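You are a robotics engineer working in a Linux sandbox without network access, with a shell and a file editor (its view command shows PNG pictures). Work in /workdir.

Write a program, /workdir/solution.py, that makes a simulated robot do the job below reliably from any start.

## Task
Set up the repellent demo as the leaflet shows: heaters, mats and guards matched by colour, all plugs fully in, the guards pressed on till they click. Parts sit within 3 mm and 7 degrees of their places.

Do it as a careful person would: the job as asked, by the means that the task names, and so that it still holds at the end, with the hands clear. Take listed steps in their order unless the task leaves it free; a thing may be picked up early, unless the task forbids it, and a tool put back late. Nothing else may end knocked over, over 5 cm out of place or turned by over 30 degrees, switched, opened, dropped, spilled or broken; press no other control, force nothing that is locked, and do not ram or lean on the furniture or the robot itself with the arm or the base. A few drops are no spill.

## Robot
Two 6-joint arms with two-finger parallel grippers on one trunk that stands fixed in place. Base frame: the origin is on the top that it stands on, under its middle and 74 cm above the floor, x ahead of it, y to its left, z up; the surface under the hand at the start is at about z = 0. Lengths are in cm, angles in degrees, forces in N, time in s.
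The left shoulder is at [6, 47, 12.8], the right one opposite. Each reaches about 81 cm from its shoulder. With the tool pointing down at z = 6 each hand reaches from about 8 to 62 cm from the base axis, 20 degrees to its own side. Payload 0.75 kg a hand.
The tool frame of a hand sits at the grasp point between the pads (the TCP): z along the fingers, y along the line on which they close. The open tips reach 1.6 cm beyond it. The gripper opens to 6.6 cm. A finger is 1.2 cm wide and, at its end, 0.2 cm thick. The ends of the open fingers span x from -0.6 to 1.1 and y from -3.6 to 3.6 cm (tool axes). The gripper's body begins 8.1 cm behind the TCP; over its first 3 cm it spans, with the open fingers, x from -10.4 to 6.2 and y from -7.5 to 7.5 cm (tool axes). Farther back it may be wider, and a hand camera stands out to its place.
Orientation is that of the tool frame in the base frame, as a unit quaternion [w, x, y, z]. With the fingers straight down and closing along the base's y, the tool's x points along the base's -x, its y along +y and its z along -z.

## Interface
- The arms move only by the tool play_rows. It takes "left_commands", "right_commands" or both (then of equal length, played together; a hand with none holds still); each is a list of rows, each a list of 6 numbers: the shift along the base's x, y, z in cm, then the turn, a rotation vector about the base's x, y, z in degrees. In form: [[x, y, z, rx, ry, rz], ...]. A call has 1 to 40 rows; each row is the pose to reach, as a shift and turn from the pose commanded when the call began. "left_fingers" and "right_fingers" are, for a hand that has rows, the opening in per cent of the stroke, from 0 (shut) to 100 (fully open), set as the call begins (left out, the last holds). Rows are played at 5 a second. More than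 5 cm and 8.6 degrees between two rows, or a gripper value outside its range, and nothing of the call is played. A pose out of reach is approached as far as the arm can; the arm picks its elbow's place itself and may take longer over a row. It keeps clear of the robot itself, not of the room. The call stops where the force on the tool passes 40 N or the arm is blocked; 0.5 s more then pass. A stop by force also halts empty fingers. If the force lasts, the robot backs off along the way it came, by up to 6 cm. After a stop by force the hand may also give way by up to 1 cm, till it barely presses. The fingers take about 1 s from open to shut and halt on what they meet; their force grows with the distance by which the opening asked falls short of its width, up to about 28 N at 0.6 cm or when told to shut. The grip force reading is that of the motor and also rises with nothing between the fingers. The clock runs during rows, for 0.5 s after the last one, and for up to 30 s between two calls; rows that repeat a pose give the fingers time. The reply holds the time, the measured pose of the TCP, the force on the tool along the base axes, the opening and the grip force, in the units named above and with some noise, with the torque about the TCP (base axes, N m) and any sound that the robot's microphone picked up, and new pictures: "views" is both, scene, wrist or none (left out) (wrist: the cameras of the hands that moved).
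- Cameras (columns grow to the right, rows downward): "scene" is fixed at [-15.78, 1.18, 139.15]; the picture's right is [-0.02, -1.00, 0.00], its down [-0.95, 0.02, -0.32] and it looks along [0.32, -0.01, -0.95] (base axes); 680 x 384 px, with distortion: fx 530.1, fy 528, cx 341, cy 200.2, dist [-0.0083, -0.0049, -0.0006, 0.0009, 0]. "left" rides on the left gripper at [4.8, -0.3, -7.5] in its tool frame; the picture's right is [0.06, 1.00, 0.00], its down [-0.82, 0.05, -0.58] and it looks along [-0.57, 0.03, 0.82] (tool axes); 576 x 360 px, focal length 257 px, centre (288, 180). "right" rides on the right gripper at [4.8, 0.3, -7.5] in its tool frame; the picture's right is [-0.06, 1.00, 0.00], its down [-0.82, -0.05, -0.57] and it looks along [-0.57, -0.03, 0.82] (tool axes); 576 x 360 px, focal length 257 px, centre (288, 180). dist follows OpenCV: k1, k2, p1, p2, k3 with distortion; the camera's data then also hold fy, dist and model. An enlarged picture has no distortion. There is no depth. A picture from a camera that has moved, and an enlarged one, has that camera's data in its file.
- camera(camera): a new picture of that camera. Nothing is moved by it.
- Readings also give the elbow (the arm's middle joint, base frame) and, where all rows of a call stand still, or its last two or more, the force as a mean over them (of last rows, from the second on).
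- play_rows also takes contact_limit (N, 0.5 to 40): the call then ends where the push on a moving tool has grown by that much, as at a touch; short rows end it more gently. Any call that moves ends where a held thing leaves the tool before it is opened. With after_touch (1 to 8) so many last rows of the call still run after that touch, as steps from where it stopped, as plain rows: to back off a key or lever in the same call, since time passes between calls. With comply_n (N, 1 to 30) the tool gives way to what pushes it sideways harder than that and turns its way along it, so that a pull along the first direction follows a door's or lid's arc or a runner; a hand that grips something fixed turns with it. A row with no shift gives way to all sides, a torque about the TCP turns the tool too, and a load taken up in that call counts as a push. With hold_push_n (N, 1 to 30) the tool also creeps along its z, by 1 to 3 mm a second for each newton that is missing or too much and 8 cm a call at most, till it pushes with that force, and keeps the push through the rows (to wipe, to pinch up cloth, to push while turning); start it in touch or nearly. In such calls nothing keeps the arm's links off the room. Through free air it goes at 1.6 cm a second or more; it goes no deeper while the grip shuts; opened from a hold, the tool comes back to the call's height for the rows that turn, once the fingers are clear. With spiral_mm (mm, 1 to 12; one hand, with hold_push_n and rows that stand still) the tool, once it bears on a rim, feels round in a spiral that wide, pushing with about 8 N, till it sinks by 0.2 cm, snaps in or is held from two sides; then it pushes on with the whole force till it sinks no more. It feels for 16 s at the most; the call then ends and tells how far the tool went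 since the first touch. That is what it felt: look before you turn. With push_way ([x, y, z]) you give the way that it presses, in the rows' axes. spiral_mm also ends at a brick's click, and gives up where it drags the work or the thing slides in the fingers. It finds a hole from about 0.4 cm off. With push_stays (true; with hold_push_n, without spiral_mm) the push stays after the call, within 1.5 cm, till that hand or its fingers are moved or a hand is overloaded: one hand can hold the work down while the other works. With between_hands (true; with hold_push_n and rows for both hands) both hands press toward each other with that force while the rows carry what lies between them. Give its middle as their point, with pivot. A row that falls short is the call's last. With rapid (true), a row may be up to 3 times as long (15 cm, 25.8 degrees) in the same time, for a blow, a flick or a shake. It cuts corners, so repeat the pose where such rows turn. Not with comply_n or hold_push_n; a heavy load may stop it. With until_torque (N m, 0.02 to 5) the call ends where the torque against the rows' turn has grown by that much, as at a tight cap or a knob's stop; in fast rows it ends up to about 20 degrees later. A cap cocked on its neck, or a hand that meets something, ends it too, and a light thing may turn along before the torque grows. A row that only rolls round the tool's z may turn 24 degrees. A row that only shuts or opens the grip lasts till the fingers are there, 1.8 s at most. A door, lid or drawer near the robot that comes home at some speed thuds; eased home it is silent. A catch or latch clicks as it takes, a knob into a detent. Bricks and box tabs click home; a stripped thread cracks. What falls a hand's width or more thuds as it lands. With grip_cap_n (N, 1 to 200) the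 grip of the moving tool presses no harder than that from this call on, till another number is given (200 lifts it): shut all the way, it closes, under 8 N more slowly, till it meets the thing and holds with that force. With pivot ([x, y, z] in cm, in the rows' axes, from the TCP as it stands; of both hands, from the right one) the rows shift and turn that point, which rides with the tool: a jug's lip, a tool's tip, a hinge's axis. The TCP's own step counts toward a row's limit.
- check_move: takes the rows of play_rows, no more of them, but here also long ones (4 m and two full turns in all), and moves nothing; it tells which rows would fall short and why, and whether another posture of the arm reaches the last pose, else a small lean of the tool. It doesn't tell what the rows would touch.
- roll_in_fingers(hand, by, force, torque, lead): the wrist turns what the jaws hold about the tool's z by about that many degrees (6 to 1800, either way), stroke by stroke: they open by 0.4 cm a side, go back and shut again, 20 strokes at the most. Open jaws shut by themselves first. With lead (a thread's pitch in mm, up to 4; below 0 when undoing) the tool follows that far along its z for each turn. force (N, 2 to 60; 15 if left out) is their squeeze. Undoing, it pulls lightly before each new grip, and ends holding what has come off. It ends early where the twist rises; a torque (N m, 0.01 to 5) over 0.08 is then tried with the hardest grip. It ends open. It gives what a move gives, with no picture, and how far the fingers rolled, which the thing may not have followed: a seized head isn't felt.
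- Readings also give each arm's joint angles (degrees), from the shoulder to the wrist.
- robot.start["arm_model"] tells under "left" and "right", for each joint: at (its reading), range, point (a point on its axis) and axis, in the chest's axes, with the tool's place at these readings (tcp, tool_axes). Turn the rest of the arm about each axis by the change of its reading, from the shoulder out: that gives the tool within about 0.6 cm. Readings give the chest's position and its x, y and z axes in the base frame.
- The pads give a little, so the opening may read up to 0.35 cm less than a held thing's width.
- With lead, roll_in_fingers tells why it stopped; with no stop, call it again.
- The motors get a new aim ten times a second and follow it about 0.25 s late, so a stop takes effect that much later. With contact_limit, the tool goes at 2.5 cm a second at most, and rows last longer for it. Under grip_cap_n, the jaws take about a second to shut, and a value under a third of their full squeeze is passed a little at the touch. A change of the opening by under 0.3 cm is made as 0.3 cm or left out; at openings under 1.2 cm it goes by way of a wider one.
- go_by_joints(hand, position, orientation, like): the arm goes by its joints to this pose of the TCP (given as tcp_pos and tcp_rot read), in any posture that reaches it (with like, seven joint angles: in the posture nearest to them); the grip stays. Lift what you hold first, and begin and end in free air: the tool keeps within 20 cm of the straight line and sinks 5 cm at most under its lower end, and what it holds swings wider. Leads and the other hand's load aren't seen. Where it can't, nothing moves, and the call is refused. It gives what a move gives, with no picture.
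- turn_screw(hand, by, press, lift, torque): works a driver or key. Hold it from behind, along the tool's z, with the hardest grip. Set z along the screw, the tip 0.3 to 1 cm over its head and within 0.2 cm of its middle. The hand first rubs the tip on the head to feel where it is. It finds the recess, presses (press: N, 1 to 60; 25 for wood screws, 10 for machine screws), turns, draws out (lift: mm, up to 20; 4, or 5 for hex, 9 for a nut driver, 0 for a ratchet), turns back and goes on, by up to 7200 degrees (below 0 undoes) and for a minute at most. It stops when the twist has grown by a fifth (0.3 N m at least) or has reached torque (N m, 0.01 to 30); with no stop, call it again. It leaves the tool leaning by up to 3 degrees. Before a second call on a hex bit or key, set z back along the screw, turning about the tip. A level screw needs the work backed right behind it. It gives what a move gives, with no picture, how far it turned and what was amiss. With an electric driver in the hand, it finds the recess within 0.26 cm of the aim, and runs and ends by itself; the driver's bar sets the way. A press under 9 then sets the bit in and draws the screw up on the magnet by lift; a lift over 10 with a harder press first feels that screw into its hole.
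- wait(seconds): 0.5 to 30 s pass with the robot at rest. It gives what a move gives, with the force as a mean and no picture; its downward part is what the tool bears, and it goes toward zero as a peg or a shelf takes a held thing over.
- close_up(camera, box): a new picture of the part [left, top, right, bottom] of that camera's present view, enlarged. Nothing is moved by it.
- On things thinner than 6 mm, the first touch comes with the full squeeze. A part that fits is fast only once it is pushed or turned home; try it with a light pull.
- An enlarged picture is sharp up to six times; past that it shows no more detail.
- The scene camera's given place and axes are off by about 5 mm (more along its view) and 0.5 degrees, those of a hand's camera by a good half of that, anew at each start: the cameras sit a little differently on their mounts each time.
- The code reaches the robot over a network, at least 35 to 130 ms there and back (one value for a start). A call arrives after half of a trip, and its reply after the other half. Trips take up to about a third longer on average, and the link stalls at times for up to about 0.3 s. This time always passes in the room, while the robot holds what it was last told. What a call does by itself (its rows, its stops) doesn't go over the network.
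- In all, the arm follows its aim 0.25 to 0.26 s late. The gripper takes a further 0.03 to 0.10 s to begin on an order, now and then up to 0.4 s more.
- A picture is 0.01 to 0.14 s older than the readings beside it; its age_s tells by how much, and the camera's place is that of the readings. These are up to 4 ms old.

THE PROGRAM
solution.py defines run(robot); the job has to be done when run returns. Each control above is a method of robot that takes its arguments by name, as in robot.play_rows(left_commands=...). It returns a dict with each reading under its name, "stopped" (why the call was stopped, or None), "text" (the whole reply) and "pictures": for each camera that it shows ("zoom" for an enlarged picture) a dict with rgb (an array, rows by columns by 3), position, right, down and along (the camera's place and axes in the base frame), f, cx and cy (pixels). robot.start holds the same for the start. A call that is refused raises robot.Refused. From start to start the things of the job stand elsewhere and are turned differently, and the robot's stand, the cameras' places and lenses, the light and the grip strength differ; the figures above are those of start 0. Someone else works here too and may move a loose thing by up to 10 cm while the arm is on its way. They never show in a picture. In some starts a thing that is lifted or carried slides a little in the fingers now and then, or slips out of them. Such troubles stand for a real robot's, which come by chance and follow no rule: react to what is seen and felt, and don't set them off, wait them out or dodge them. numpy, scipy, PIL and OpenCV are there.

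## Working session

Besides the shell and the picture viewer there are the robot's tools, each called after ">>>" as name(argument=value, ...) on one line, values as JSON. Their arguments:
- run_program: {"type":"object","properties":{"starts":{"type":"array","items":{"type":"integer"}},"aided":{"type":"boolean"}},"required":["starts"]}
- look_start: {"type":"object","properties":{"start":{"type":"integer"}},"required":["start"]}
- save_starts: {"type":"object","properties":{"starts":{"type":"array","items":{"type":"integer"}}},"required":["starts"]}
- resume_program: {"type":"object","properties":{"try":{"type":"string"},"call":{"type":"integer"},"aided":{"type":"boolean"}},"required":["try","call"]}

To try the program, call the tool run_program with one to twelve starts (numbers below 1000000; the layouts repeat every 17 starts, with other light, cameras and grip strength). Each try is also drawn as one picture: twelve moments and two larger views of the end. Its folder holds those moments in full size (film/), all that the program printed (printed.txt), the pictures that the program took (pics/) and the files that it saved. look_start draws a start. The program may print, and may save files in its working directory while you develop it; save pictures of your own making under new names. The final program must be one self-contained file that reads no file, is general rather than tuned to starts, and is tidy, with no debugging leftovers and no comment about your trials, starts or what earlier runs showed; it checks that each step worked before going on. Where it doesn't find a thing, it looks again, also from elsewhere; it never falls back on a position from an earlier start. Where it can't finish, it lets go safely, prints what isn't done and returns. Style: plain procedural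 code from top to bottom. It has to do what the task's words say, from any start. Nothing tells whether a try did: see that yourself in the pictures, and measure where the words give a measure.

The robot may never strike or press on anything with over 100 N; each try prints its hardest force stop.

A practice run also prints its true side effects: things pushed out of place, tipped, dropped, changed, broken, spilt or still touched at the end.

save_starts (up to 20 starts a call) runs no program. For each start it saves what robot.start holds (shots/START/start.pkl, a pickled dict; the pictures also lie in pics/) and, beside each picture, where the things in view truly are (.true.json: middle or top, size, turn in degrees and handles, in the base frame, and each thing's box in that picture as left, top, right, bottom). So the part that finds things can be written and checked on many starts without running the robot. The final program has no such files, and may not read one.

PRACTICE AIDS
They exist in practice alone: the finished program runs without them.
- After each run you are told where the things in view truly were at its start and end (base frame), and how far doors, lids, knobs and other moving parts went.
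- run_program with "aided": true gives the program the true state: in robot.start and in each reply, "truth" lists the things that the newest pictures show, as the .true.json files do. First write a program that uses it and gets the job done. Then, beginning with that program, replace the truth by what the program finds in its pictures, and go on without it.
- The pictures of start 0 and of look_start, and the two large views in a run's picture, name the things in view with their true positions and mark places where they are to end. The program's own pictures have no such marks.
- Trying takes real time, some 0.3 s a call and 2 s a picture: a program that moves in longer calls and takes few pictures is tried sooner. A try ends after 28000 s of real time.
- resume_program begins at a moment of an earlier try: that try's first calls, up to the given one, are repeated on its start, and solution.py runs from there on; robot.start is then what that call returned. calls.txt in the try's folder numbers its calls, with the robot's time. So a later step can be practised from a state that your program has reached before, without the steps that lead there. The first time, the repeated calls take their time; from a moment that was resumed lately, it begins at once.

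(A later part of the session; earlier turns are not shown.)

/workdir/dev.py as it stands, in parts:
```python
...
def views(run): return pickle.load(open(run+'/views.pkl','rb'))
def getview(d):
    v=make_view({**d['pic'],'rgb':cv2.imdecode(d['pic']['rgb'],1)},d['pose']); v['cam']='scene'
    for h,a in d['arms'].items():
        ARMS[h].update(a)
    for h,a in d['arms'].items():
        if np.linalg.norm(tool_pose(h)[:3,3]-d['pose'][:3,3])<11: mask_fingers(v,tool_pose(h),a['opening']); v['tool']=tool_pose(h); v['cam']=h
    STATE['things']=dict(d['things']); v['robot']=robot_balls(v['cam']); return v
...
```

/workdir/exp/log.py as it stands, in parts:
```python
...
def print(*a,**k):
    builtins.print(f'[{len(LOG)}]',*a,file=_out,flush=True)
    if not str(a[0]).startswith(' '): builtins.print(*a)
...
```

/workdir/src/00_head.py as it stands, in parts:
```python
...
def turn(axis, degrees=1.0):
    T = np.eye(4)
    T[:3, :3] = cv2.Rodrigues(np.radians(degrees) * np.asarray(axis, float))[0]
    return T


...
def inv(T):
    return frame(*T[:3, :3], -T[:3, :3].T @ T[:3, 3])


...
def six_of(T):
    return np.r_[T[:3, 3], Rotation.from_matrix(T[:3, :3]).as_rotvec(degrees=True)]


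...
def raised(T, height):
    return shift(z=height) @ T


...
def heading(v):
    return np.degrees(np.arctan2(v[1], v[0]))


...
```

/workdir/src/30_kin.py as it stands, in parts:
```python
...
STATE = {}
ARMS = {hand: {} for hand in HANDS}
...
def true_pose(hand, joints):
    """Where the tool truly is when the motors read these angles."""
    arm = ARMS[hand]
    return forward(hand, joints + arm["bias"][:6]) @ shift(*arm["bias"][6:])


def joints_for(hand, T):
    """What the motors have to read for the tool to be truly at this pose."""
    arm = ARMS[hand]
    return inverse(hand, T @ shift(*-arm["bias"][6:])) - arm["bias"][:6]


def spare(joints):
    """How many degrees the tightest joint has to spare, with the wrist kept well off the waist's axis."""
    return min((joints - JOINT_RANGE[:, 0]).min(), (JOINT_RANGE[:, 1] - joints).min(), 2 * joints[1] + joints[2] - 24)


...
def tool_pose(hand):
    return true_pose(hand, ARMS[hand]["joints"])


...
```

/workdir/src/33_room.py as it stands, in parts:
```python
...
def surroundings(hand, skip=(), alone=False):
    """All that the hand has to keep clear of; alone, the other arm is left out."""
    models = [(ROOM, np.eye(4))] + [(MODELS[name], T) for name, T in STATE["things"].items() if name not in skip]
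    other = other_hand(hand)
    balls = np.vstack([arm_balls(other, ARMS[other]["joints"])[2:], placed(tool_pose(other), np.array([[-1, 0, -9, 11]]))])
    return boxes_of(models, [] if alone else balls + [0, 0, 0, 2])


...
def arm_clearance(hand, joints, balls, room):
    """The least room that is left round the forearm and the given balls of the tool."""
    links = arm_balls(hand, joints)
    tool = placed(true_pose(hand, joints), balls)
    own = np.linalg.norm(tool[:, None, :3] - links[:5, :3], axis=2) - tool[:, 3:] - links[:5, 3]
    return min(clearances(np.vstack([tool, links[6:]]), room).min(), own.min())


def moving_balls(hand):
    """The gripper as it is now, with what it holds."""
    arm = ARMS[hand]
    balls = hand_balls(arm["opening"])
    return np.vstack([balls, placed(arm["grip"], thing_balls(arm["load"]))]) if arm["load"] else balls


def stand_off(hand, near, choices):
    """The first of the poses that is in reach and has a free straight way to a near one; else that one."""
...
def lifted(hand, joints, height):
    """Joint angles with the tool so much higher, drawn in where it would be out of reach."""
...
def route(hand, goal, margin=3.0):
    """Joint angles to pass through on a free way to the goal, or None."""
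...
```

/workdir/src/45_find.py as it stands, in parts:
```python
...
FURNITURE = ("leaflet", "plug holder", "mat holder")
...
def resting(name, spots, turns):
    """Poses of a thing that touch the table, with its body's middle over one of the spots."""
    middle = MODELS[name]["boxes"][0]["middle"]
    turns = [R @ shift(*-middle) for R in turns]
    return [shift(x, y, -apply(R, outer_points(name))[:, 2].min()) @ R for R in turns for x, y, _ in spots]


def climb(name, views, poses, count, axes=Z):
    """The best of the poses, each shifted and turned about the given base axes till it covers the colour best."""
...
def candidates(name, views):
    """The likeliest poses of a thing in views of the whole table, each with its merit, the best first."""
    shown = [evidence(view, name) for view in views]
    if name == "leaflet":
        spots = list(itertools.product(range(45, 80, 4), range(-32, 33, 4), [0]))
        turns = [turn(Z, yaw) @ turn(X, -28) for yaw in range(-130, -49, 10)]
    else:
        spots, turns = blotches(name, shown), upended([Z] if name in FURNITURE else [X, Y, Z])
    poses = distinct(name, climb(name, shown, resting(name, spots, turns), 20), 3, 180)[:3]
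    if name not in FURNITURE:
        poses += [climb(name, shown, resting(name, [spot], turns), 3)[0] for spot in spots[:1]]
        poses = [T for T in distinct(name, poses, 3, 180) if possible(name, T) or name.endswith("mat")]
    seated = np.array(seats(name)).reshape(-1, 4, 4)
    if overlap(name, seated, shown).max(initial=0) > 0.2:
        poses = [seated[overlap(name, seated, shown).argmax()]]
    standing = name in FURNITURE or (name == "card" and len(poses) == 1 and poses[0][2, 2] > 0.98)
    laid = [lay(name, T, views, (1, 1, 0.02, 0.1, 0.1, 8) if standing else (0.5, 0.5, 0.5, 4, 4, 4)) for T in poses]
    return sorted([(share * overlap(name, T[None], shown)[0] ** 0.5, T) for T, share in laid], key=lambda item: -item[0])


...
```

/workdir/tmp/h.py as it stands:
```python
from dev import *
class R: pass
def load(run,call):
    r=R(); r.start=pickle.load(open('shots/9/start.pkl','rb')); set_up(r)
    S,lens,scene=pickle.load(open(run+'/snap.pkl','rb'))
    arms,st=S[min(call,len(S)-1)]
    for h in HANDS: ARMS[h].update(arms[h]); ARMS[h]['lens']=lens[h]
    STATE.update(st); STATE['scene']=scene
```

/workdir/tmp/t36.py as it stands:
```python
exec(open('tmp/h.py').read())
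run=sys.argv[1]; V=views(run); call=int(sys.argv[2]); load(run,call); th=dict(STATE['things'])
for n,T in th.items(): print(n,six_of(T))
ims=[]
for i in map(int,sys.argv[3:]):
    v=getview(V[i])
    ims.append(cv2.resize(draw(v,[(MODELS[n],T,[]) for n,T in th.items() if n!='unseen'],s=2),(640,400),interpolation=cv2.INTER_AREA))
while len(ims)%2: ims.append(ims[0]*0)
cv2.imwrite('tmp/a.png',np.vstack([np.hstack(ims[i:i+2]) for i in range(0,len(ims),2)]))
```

```bash
cd /workdir && python3 - <<'EOF'
p='src/45_find.py'; s=open(p).read()
a='''    if name not in FURNITURE:
        poses += [climb(name, shown, resting(name, [spot], turns), 3)[0] for spot in spots[:1]]'''
b='''    if name == "plug holder":
        poses += [climb(name, shown, [T @ turn(Z, 90)], 1)[0] for T in poses[:1]]
    if name not in FURNITURE:
        poses += [climb(name, shown, resting(name, [spot], turns), 3)[0] for spot in spots[:1]]'''
assert a in s; open(p,'w').write(s.replace(a,b))
EOF
cat > tmp/t38.py <<'EOF'
exec(open('tmp/h.py').read())
for run in sorted(glob.glob('runs/03[05]_*'))[int(sys.argv[1])::2]:
    V=views(run); k=[i for i,d in enumerate(V) if 'leaflet' in d['things']][0]
    vs=[getview(V[i]) for i in range(k-16,k)]; old=V[k]['things']; load(run,V[k-1]['call'])
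    STATE['things']={n:old[n] for n in ('board','leaflet','mat holder')}
    c=candidates('plug holder',vs)
    print(run[5:],*[np.r_[m,T[:2,3],heading(T[:3,0])%180] for m,T in c[:3] if m>.1],flush=True)
EOF
./par tmp/t38.py
```

```text
030_start60 [  0.75  20.18  21.12 109.16] [ 0.58 20.82 20.8  19.18]
030_start62 [ 0.81 26.67 25.13 90.42] [ 0.53 26.17 25.63  0.38]
030_start64 [ 0.7  30.72 27.69 91.31] [ 0.51 30.22 28.18  1.25]
030_start66 [ 0.71 34.13 29.01 87.35] [  0.47  34.72  29.46 177.34]
030_start68 [ 0.88 31.75 30.03 89.48] [  0.56  32.23  29.54 179.47]
030_start70 [ 0.9  32.31 14.82 89.83] [ 0.66 31.85 14.37  0.53]
035_start72 [ 0.89 27.29 19.66 89.5 ] [  0.65  26.8   19.65 179.5 ]
035_start74 [ 0.8  32.71 30.16 89.79] [  0.58  33.23  30.66 179.87]
035_start76 [ 0.89 32.02 29.73 89.63] [  0.59  32.52  30.22 179.59]
035_start78 [ 0.91 32.15 30.   89.91] [  0.59  32.66  30.49 179.92]
035_start80 [ 0.53 31.59 30.01 89.67] [ 0.41 31.05 30.66  0.37]
035_start82 [ 0.84 29.53 18.43 87.46] [  0.61  29.02  17.96 177.37]
030_start61 [ 0.9  32.38 30.01 89.71] [  0.6   32.67  30.5  179.77]
030_start63 [ 0.63 31.6  30.   90.25] [ 0.48 31.11 29.5   0.22]
030_start65 [ 0.84 29.44 18.52 87.45] [  0.61  29.91  18.05 177.35]
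030_start67 [ 0.81 32.4  29.63 90.02] [ 0.56 31.89 29.65  0.04]
030_start69 [ 0.86 32.   40.   89.82] [  0.61  31.5   40.5  179.83]
030_start71 [ 0.79 32.58 25.56 90.14] [ 0.49 33.08 25.06  0.22]
035_start73 [ 0.74 32.31 30.06 90.5 ] [ 0.61 32.8  29.54  0.39]
035_start75 [ 0.69 34.45 22.98 76.7 ] [  0.55  34.07  23.58 166.68]
035_start77 [  0.7   20.23  21.16 109.2 ] [ 0.52 20.78 21.06 18.2 ]
035_start79 [ 0.78 26.59 25.18 90.43] [ 0.51 26.08 25.21  0.51]
035_start81 [ 0.71 30.78 27.74 91.29] [ 0.55 30.26 28.23  1.25]
035_start83 [ 0.74 33.85 28.99 87.95] [  0.53  33.37  29.51 177.91]
```

```bash
cd /workdir; ./py tmp/t36.py runs/035_start79 358 88 89 90 91 | head -20; ./py - <<'EOF' 2>/dev/null
EOF
cat > tmp/t39.py <<'EOF'
exec(open('tmp/h.py').read())
run=sys.argv[1]; L=pickle.load(open(run+'/log.pkl','rb')); h=sys.argv[4]
for i in range(int(sys.argv[2]),int(sys.argv[3])):
    n,kw,r=L[i]
    if h+'_tcp_pos' in r: print(i+1,n,len(kw.get(h+'_commands',[])),np.array(kw.get(h+'_commands',[[0]]))[-1],r[h+'_tcp_pos'],r[h+'_ft_force'],r[h+'_gripper_width'],r.get('heard'))
EOF
./py tmp/t39.py runs/035_start79 350 361 left
```

```text
board [ 26.83  -4.76   0.     0.     0.   -89.5 ]
cover [26.87 -8.66  4.2   0.    0.   90.5 ]
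lemon heater [26.73  6.93  4.2   0.    0.   90.5 ]
leaflet [ 51.31  -3.85  -0.25 -21.27  22.5  -87.22]
mat holder [ 34.48 -37.74   0.01  -0.    -0.   105.81]
plug holder [  26.07   25.68    0.01   -0.02   -0.02 -179.58]
card [ 37.85 -36.8    0.41   0.01  -0.   -74.53]
lemon guard [ 10.32 -24.3    1.05  67.02 -70.96 -69.54]
lemon mat [ 33.31 -43.67   1.84   0.99   0.36 -73.41]
iris heater [ 38.14  24.7    2.2  -62.64 -73.6  -62.19]
iris guard [  7.97 -33.86   1.09  63.42  80.13  75.99]
iris mat [ 30.4  -33.2    1.81   1.5   -1.19 -74.04]
rose mat [ 31.86 -38.5    1.82  -0.51  -1.93 -72.81]
rose guard [  7.45 -12.31   1.11  77.74  47.47  45.09]
rose heater [ 46.02  30.76   2.02 114.3  -23.43 115.81]
351 wait 0 [0] [36.97, 32.07, 7.58] [6.2, 0.4, -3.2] 6.42 None
353 play_rows 4 [ 0.93 -2.85 -3.64  1.14  1.91 -1.32] [37.71, 29.37, 4.79] [-5.9, 2.1, 1.7] 6.42 None
354 wait 0 [0] [37.74, 29.35, 4.77] [-4.4, 0.2, 2.4] 6.42 None
356 play_rows 1 [ 0.02 -0.65 -0.67 -0.04 -0.31  0.29] [38.06, 28.72, 4.24] [0.1, 0.9, 2.1] 6.42 None
357 play_rows 1 [-0.36  0.01 -0.07  0.04  0.52 -0.11] [37.85, 28.7, 4.11] [1.1, 1.0, 1.7] 6.42 None
358 play_rows 2 [ 0.39 -1.4  -1.12  0.05 -0.19 -0.05] [38.21, 27.49, 3.18] [-3.6, 6.1, 8.6] 6.39 None
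359 play_rows 1 [-0.24 -0.09 -0.17  0.15  0.03 -0.4 ] [38.3, 27.31, 3.16] [0.4, 5.7, 10.3] 6.39 None
360 play_rows 6 [-0.47  3.16  3.68 -0.44 -1.35  0.21] [37.47, 30.33, 5.56] [5.9, -0.5, -4.2] 6.42 None
361 play_rows 29 [-15.09  28.09  20.69  17.57  40.76 109.64] [22.59, 58.3, 26.35] [0.8, 0.2, -3.4] 6.42 None
```

View /workdir/tmp/a.png

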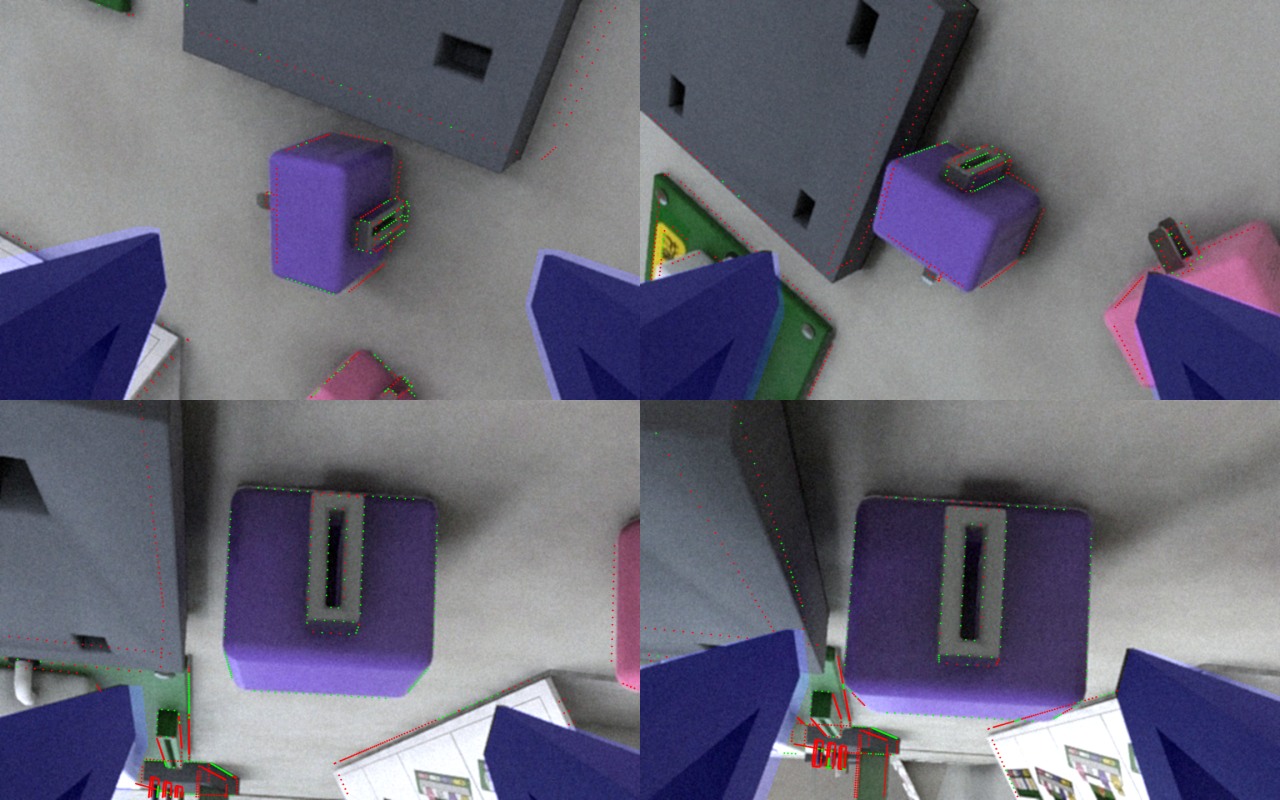

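```bash
cd /workdir && sed -n 450,500p runs/035_start74/trace.txt | grep -v "lower\|push" | cut -c1-170; cat > tmp/t40.py <<'EOF'
exec(open('tmp/h.py').read())
load('runs/035_start74',935); hand='right'
grasp,goal,final=STATE['move']; arm=ARMS[hand]
print(arm['load'],arm['joints'],six_of(tool_pose(hand)),six_of(goal))
g=goal@inv(arm['grip']); so=stand_off(hand, raised(g, 3.5), [raised(g, 5)])
room, balls = surroundings(hand), moving_balls(hand)
print(joints_for(hand,so),arm_clearance(hand,joints_for(hand,so),balls,room),arm_clearance(hand,arm['joints'],balls,room))
for h in (1,2,4,9,15,22):
    q=lifted(hand,arm['joints'],h); print(h,q,six_of(true_pose(hand,q))[:3],spare(q),arm_clearance(hand,q,balls,room))
for h in (1,2,4,9,15,22):
    q=lifted(hand,joints_for(hand,so),h); print(h,q,spare(q),arm_clearance(hand,q,balls,room))
print(route(hand,so),route(hand,so,1.5),route(hand,so,.7))
EOF
./py tmp/t40.py
```

```text
[935] Trouble: the right arm has no free way.
[960]   inspect lemon guard [139, 140] 0.94 [ 11.86 -11.82  -0.08] tilt 0
[960]  plan lemon guard left width 1.8 tilt 15 final True 2.5 call 960
[966]    confirm 141 0.99 [ 0.35 -0.36  0.02 -0.   -0.03 -0.08]
[969]    confirm 142 0.97 [ 0.01 -0.    0.   -0.   -0.03  0.05]
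[980]    at grasp [-0.05 -0.12  0.09 -0.39  0.08 -0.02] [-0.8 11.2 -0.7]
[981]    closed 1.68 [ 0.   -0.04  0.02 -0.2  -0.04  0.  ] [-0.1  9.6 -0.4]
[984]    lifted 1.68 [ 0.4  0.9 -5. ]
[988]     host 143 0.86 407 [-0.12  0.13 -0.12  0.06 -0.04 -0.08]
[988]     post 0.041 [-12.67 -17.43  27.58]
[991]     host 144 0.89 537 [-0.14 -0.07 -0.05 -0.32  0.29 -0.07]
[991]     post 0.033 [  5.2  -24.49  10.11]
[994]     host 145 0.72 311 [-0.1  -0.03 -0.03 -0.1   0.09  0.1 ]
[994]     held 0.58 137 slid [ 0.04  0.02 -0.07  0.14  0.34  0.16] off [-0.05 -0.02  3.86  0.55  0.04 -0.33]
[1012]     host 146 0.83 353 [-0.13  0.09 -0.15  0.01  0.02 -0.11]
[1014]     host 147 0.69 242 [-0.1   0.01 -0.06 -0.11  0.02  0.1 ]
[1014]     held 0.71 99 slid [-0.01  0.02 -0.02  0.06 -0.39  0.01] off [ 0.04 -0.04  0.15 -0.47 -0.32  0.32]
[1027]   inspect iris guard [148, 149] 0.93 [ 17.92 -32.33   0.89] tilt 90
[1027]  plan iris guard right width 3.6 tilt 50 final True 7.3 call 1027
[1031]    confirm 150 0.98 [ 0.02 -0.08  0.15  0.06 -0.16  0.04]
[1034]    confirm 151 0.87 [-0.   -0.01  0.01  0.19 -0.15  0.03]
[1046]    at grasp [ 0.05  0.06  0.05  0.11 -0.11 -0.06] [-1.3 -1.4 -0.9]
[1047]    closed 3.52 [ 0.04  0.06  0.05  0.01 -0.06 -0.17] [ 0.3  1.3 -0.5]
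[1050]    lifted 3.52 [-1.6 -1.5 -6.1]
[1054]     host 152 0.88 214 [-0.08  0.07 -0.24 -0.05  0.13 -0.2 ]
[1054]     post 0.043 [ 8.77 19.7  16.25]
[1057]     host 153 0.69 557 [-0.23  0.1  -0.3   0.22 -0.33 -0.14]
[1057]     post 0.036 [-13.2   29.65  13.11]
[1060]     host 154 0.89 522 [-0.15 -0.01 -0.21  0.41 -0.07  0.04]
[1060]     held 0.84 277 slid [0.2  0.   0.06 0.07 1.04 0.13] off [-0.16 -0.23  3.31 -0.6   1.03  0.33]
lemon guard [115.71   9.88 132.65 -38.26  74.27 -25.41] [  9.86 -29.67   5.15 159.29 -24.28  64.8 ] [12. 24.  0.  0.  0.  0.]
[85.73 63.   36.42  2.31 37.12 -6.99] 4.333531380123403 3.0845502972811976
1 [115.71   7.91 132.07 -37.88  76.42 -26.86] [  9.86 -29.67   6.15] 30.933568295417643 3.624292270508651
2 [115.71   6.03 131.4  -37.55  78.55 -28.27] [  9.86 -29.67   7.15] 31.59754841344042 4.208552561078616
4 [115.71   2.56 129.85 -37.06  82.8  -31.01] [  9.86 -29.67   9.15] 33.1501564592179 4.581522059566842
9 [115.71  -4.39 124.77 -36.73  93.02 -37.37] [  9.86 -29.67  14.15] 28.984005247916457 6.632445488605615
15 [115.71  -9.6  116.73 -37.69 104.24 -44.5 ] [  9.86 -29.67  20.15] 17.75896351779221 8.673631297899947
22 [115.71 -12.   105.04 -40.45 115.92 -52.85] [  9.86 -29.67  27.15] 6.083828897197606 10.62156949481362
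1 [85.73 62.53 35.38  2.06 38.62 -6.68] 9.378933786889576 4.3314895483992695
2 [85.73 62.14 34.2   1.83 40.17 -6.37] 8.202439843941384 4.329864073777167
4 [85.73 61.61 31.38  1.39 43.51 -5.79] 5.377642828480191 4.327863423334173
9 [85.73 53.1  36.42  2.31 37.12 -6.99] 10.417401099069828 4.483246289370146
15 [85.73 46.5  36.42  2.31 37.12 -6.99] 10.417401099069828 4.4176897833156366
22 [85.73 38.8  36.42  2.31 37.12 -6.99] 10.417401099069828 4.638805077086758
None None None
```

```bash
cd /workdir && grep "inspect.*mat\|review" runs/035_start81/trace.txt | cut -c1-150; cat > tmp/t41.py <<'EOF'
exec(open('tmp/h.py').read())
run=sys.argv[1]; V=views(run)
ims=[cv2.resize(cv2.imdecode(V[int(i)]['pic']['rgb'],1)[...,::-1],(640,400),interpolation=cv2.INTER_CUBIC) for i in sys.argv[2:]]
while len(ims)%2: ims.append(ims[0]*0)
cv2.imwrite('tmp/a.png',np.vstack([np.hstack(ims[i:i+2]) for i in range(0,len(ims),2)]))
EOF
ids=$(grep "inspect.*mat" runs/035_start81/trace.txt | head -2 | sed 's/.*mat \[\([0-9, ]*\)\].*/\1/' | tr -d ',' | tr '\n' ' '); h=$(grep -A8 "plan lemon mat" runs/035_start81/trace.txt | grep host | head -1 | awk '{print $3}'); ./py tmp/t41.py runs/035_start81 $ids $((h+1)) $((h+2)) -1
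```

```text
[396]   inspect lemon mat [80, 81] 0.9 [ 40.66 -36.52   4.34] tilt 178
[479]   inspect iris mat [91, 92] 0.92 [ 35.13 -27.51   1.01] tilt 0
[557]   inspect rose mat [102, 103] 0.93 [ 37.82 -32.22   4.54] tilt 179
[1102]   review 154 cover 0.85 0.99
[1102]   review 154 lemon heater 0.86 0.34
[1102]   review 154 iris heater 0.86 0.4
[1102]   review 154 rose heater 0.97 0.38
[1102]   review 154 lemon mat 0.0 0.0
[1102]   review 154 iris mat 0.0 0.0
[1102]   review 154 rose mat 0.0 0.0
[1102]   review 154 lemon guard 0.67 0.24
[1102]   review 154 iris guard 0.82 0.99
[1102]   review 154 rose guard 0.79 0.85
[1102]   review 154 card 0.7 0.72
```

View /workdir/tmp/a.png

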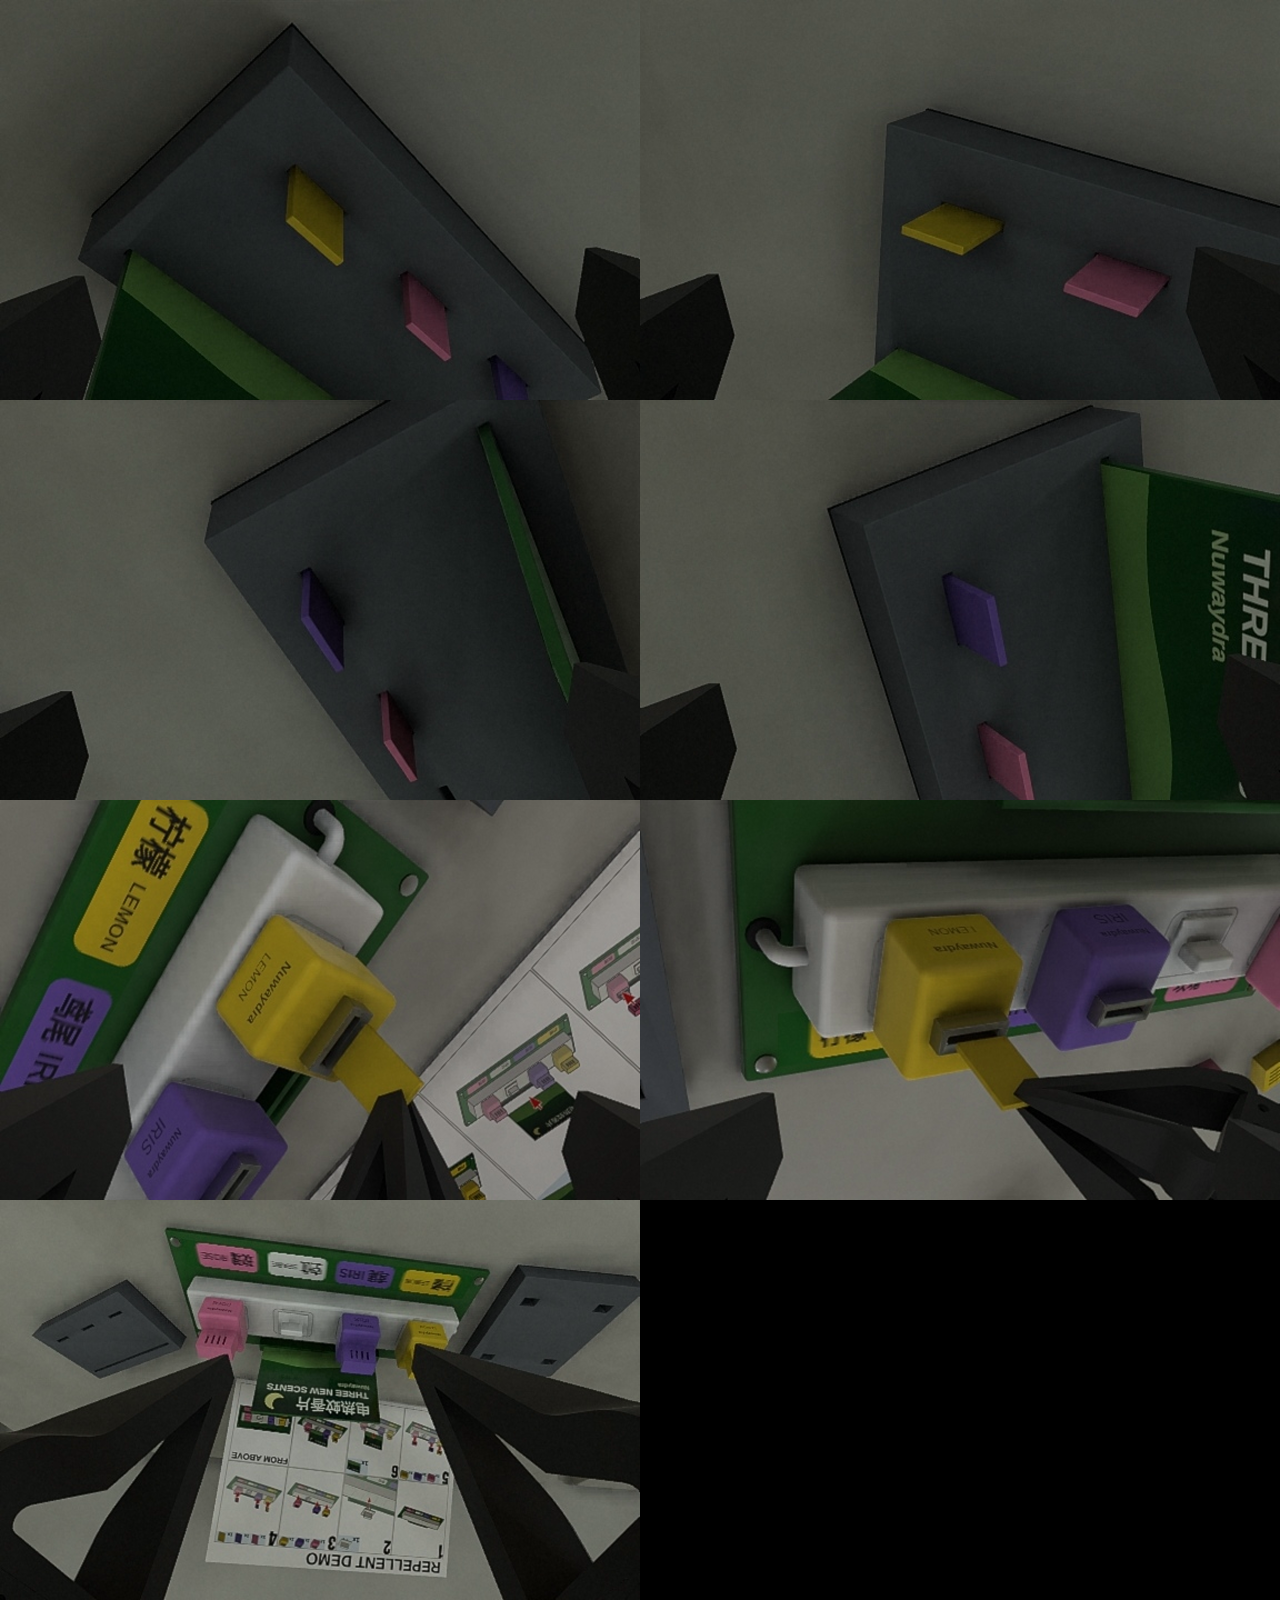

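```bash
cd /workdir && cp -r src tmp/src_036 && ./build final && cp solution.py tmp/final_036.py && grep -c "DBG\|pickle\|open(" solution.py
```

```text
1920 solution.py
0
```

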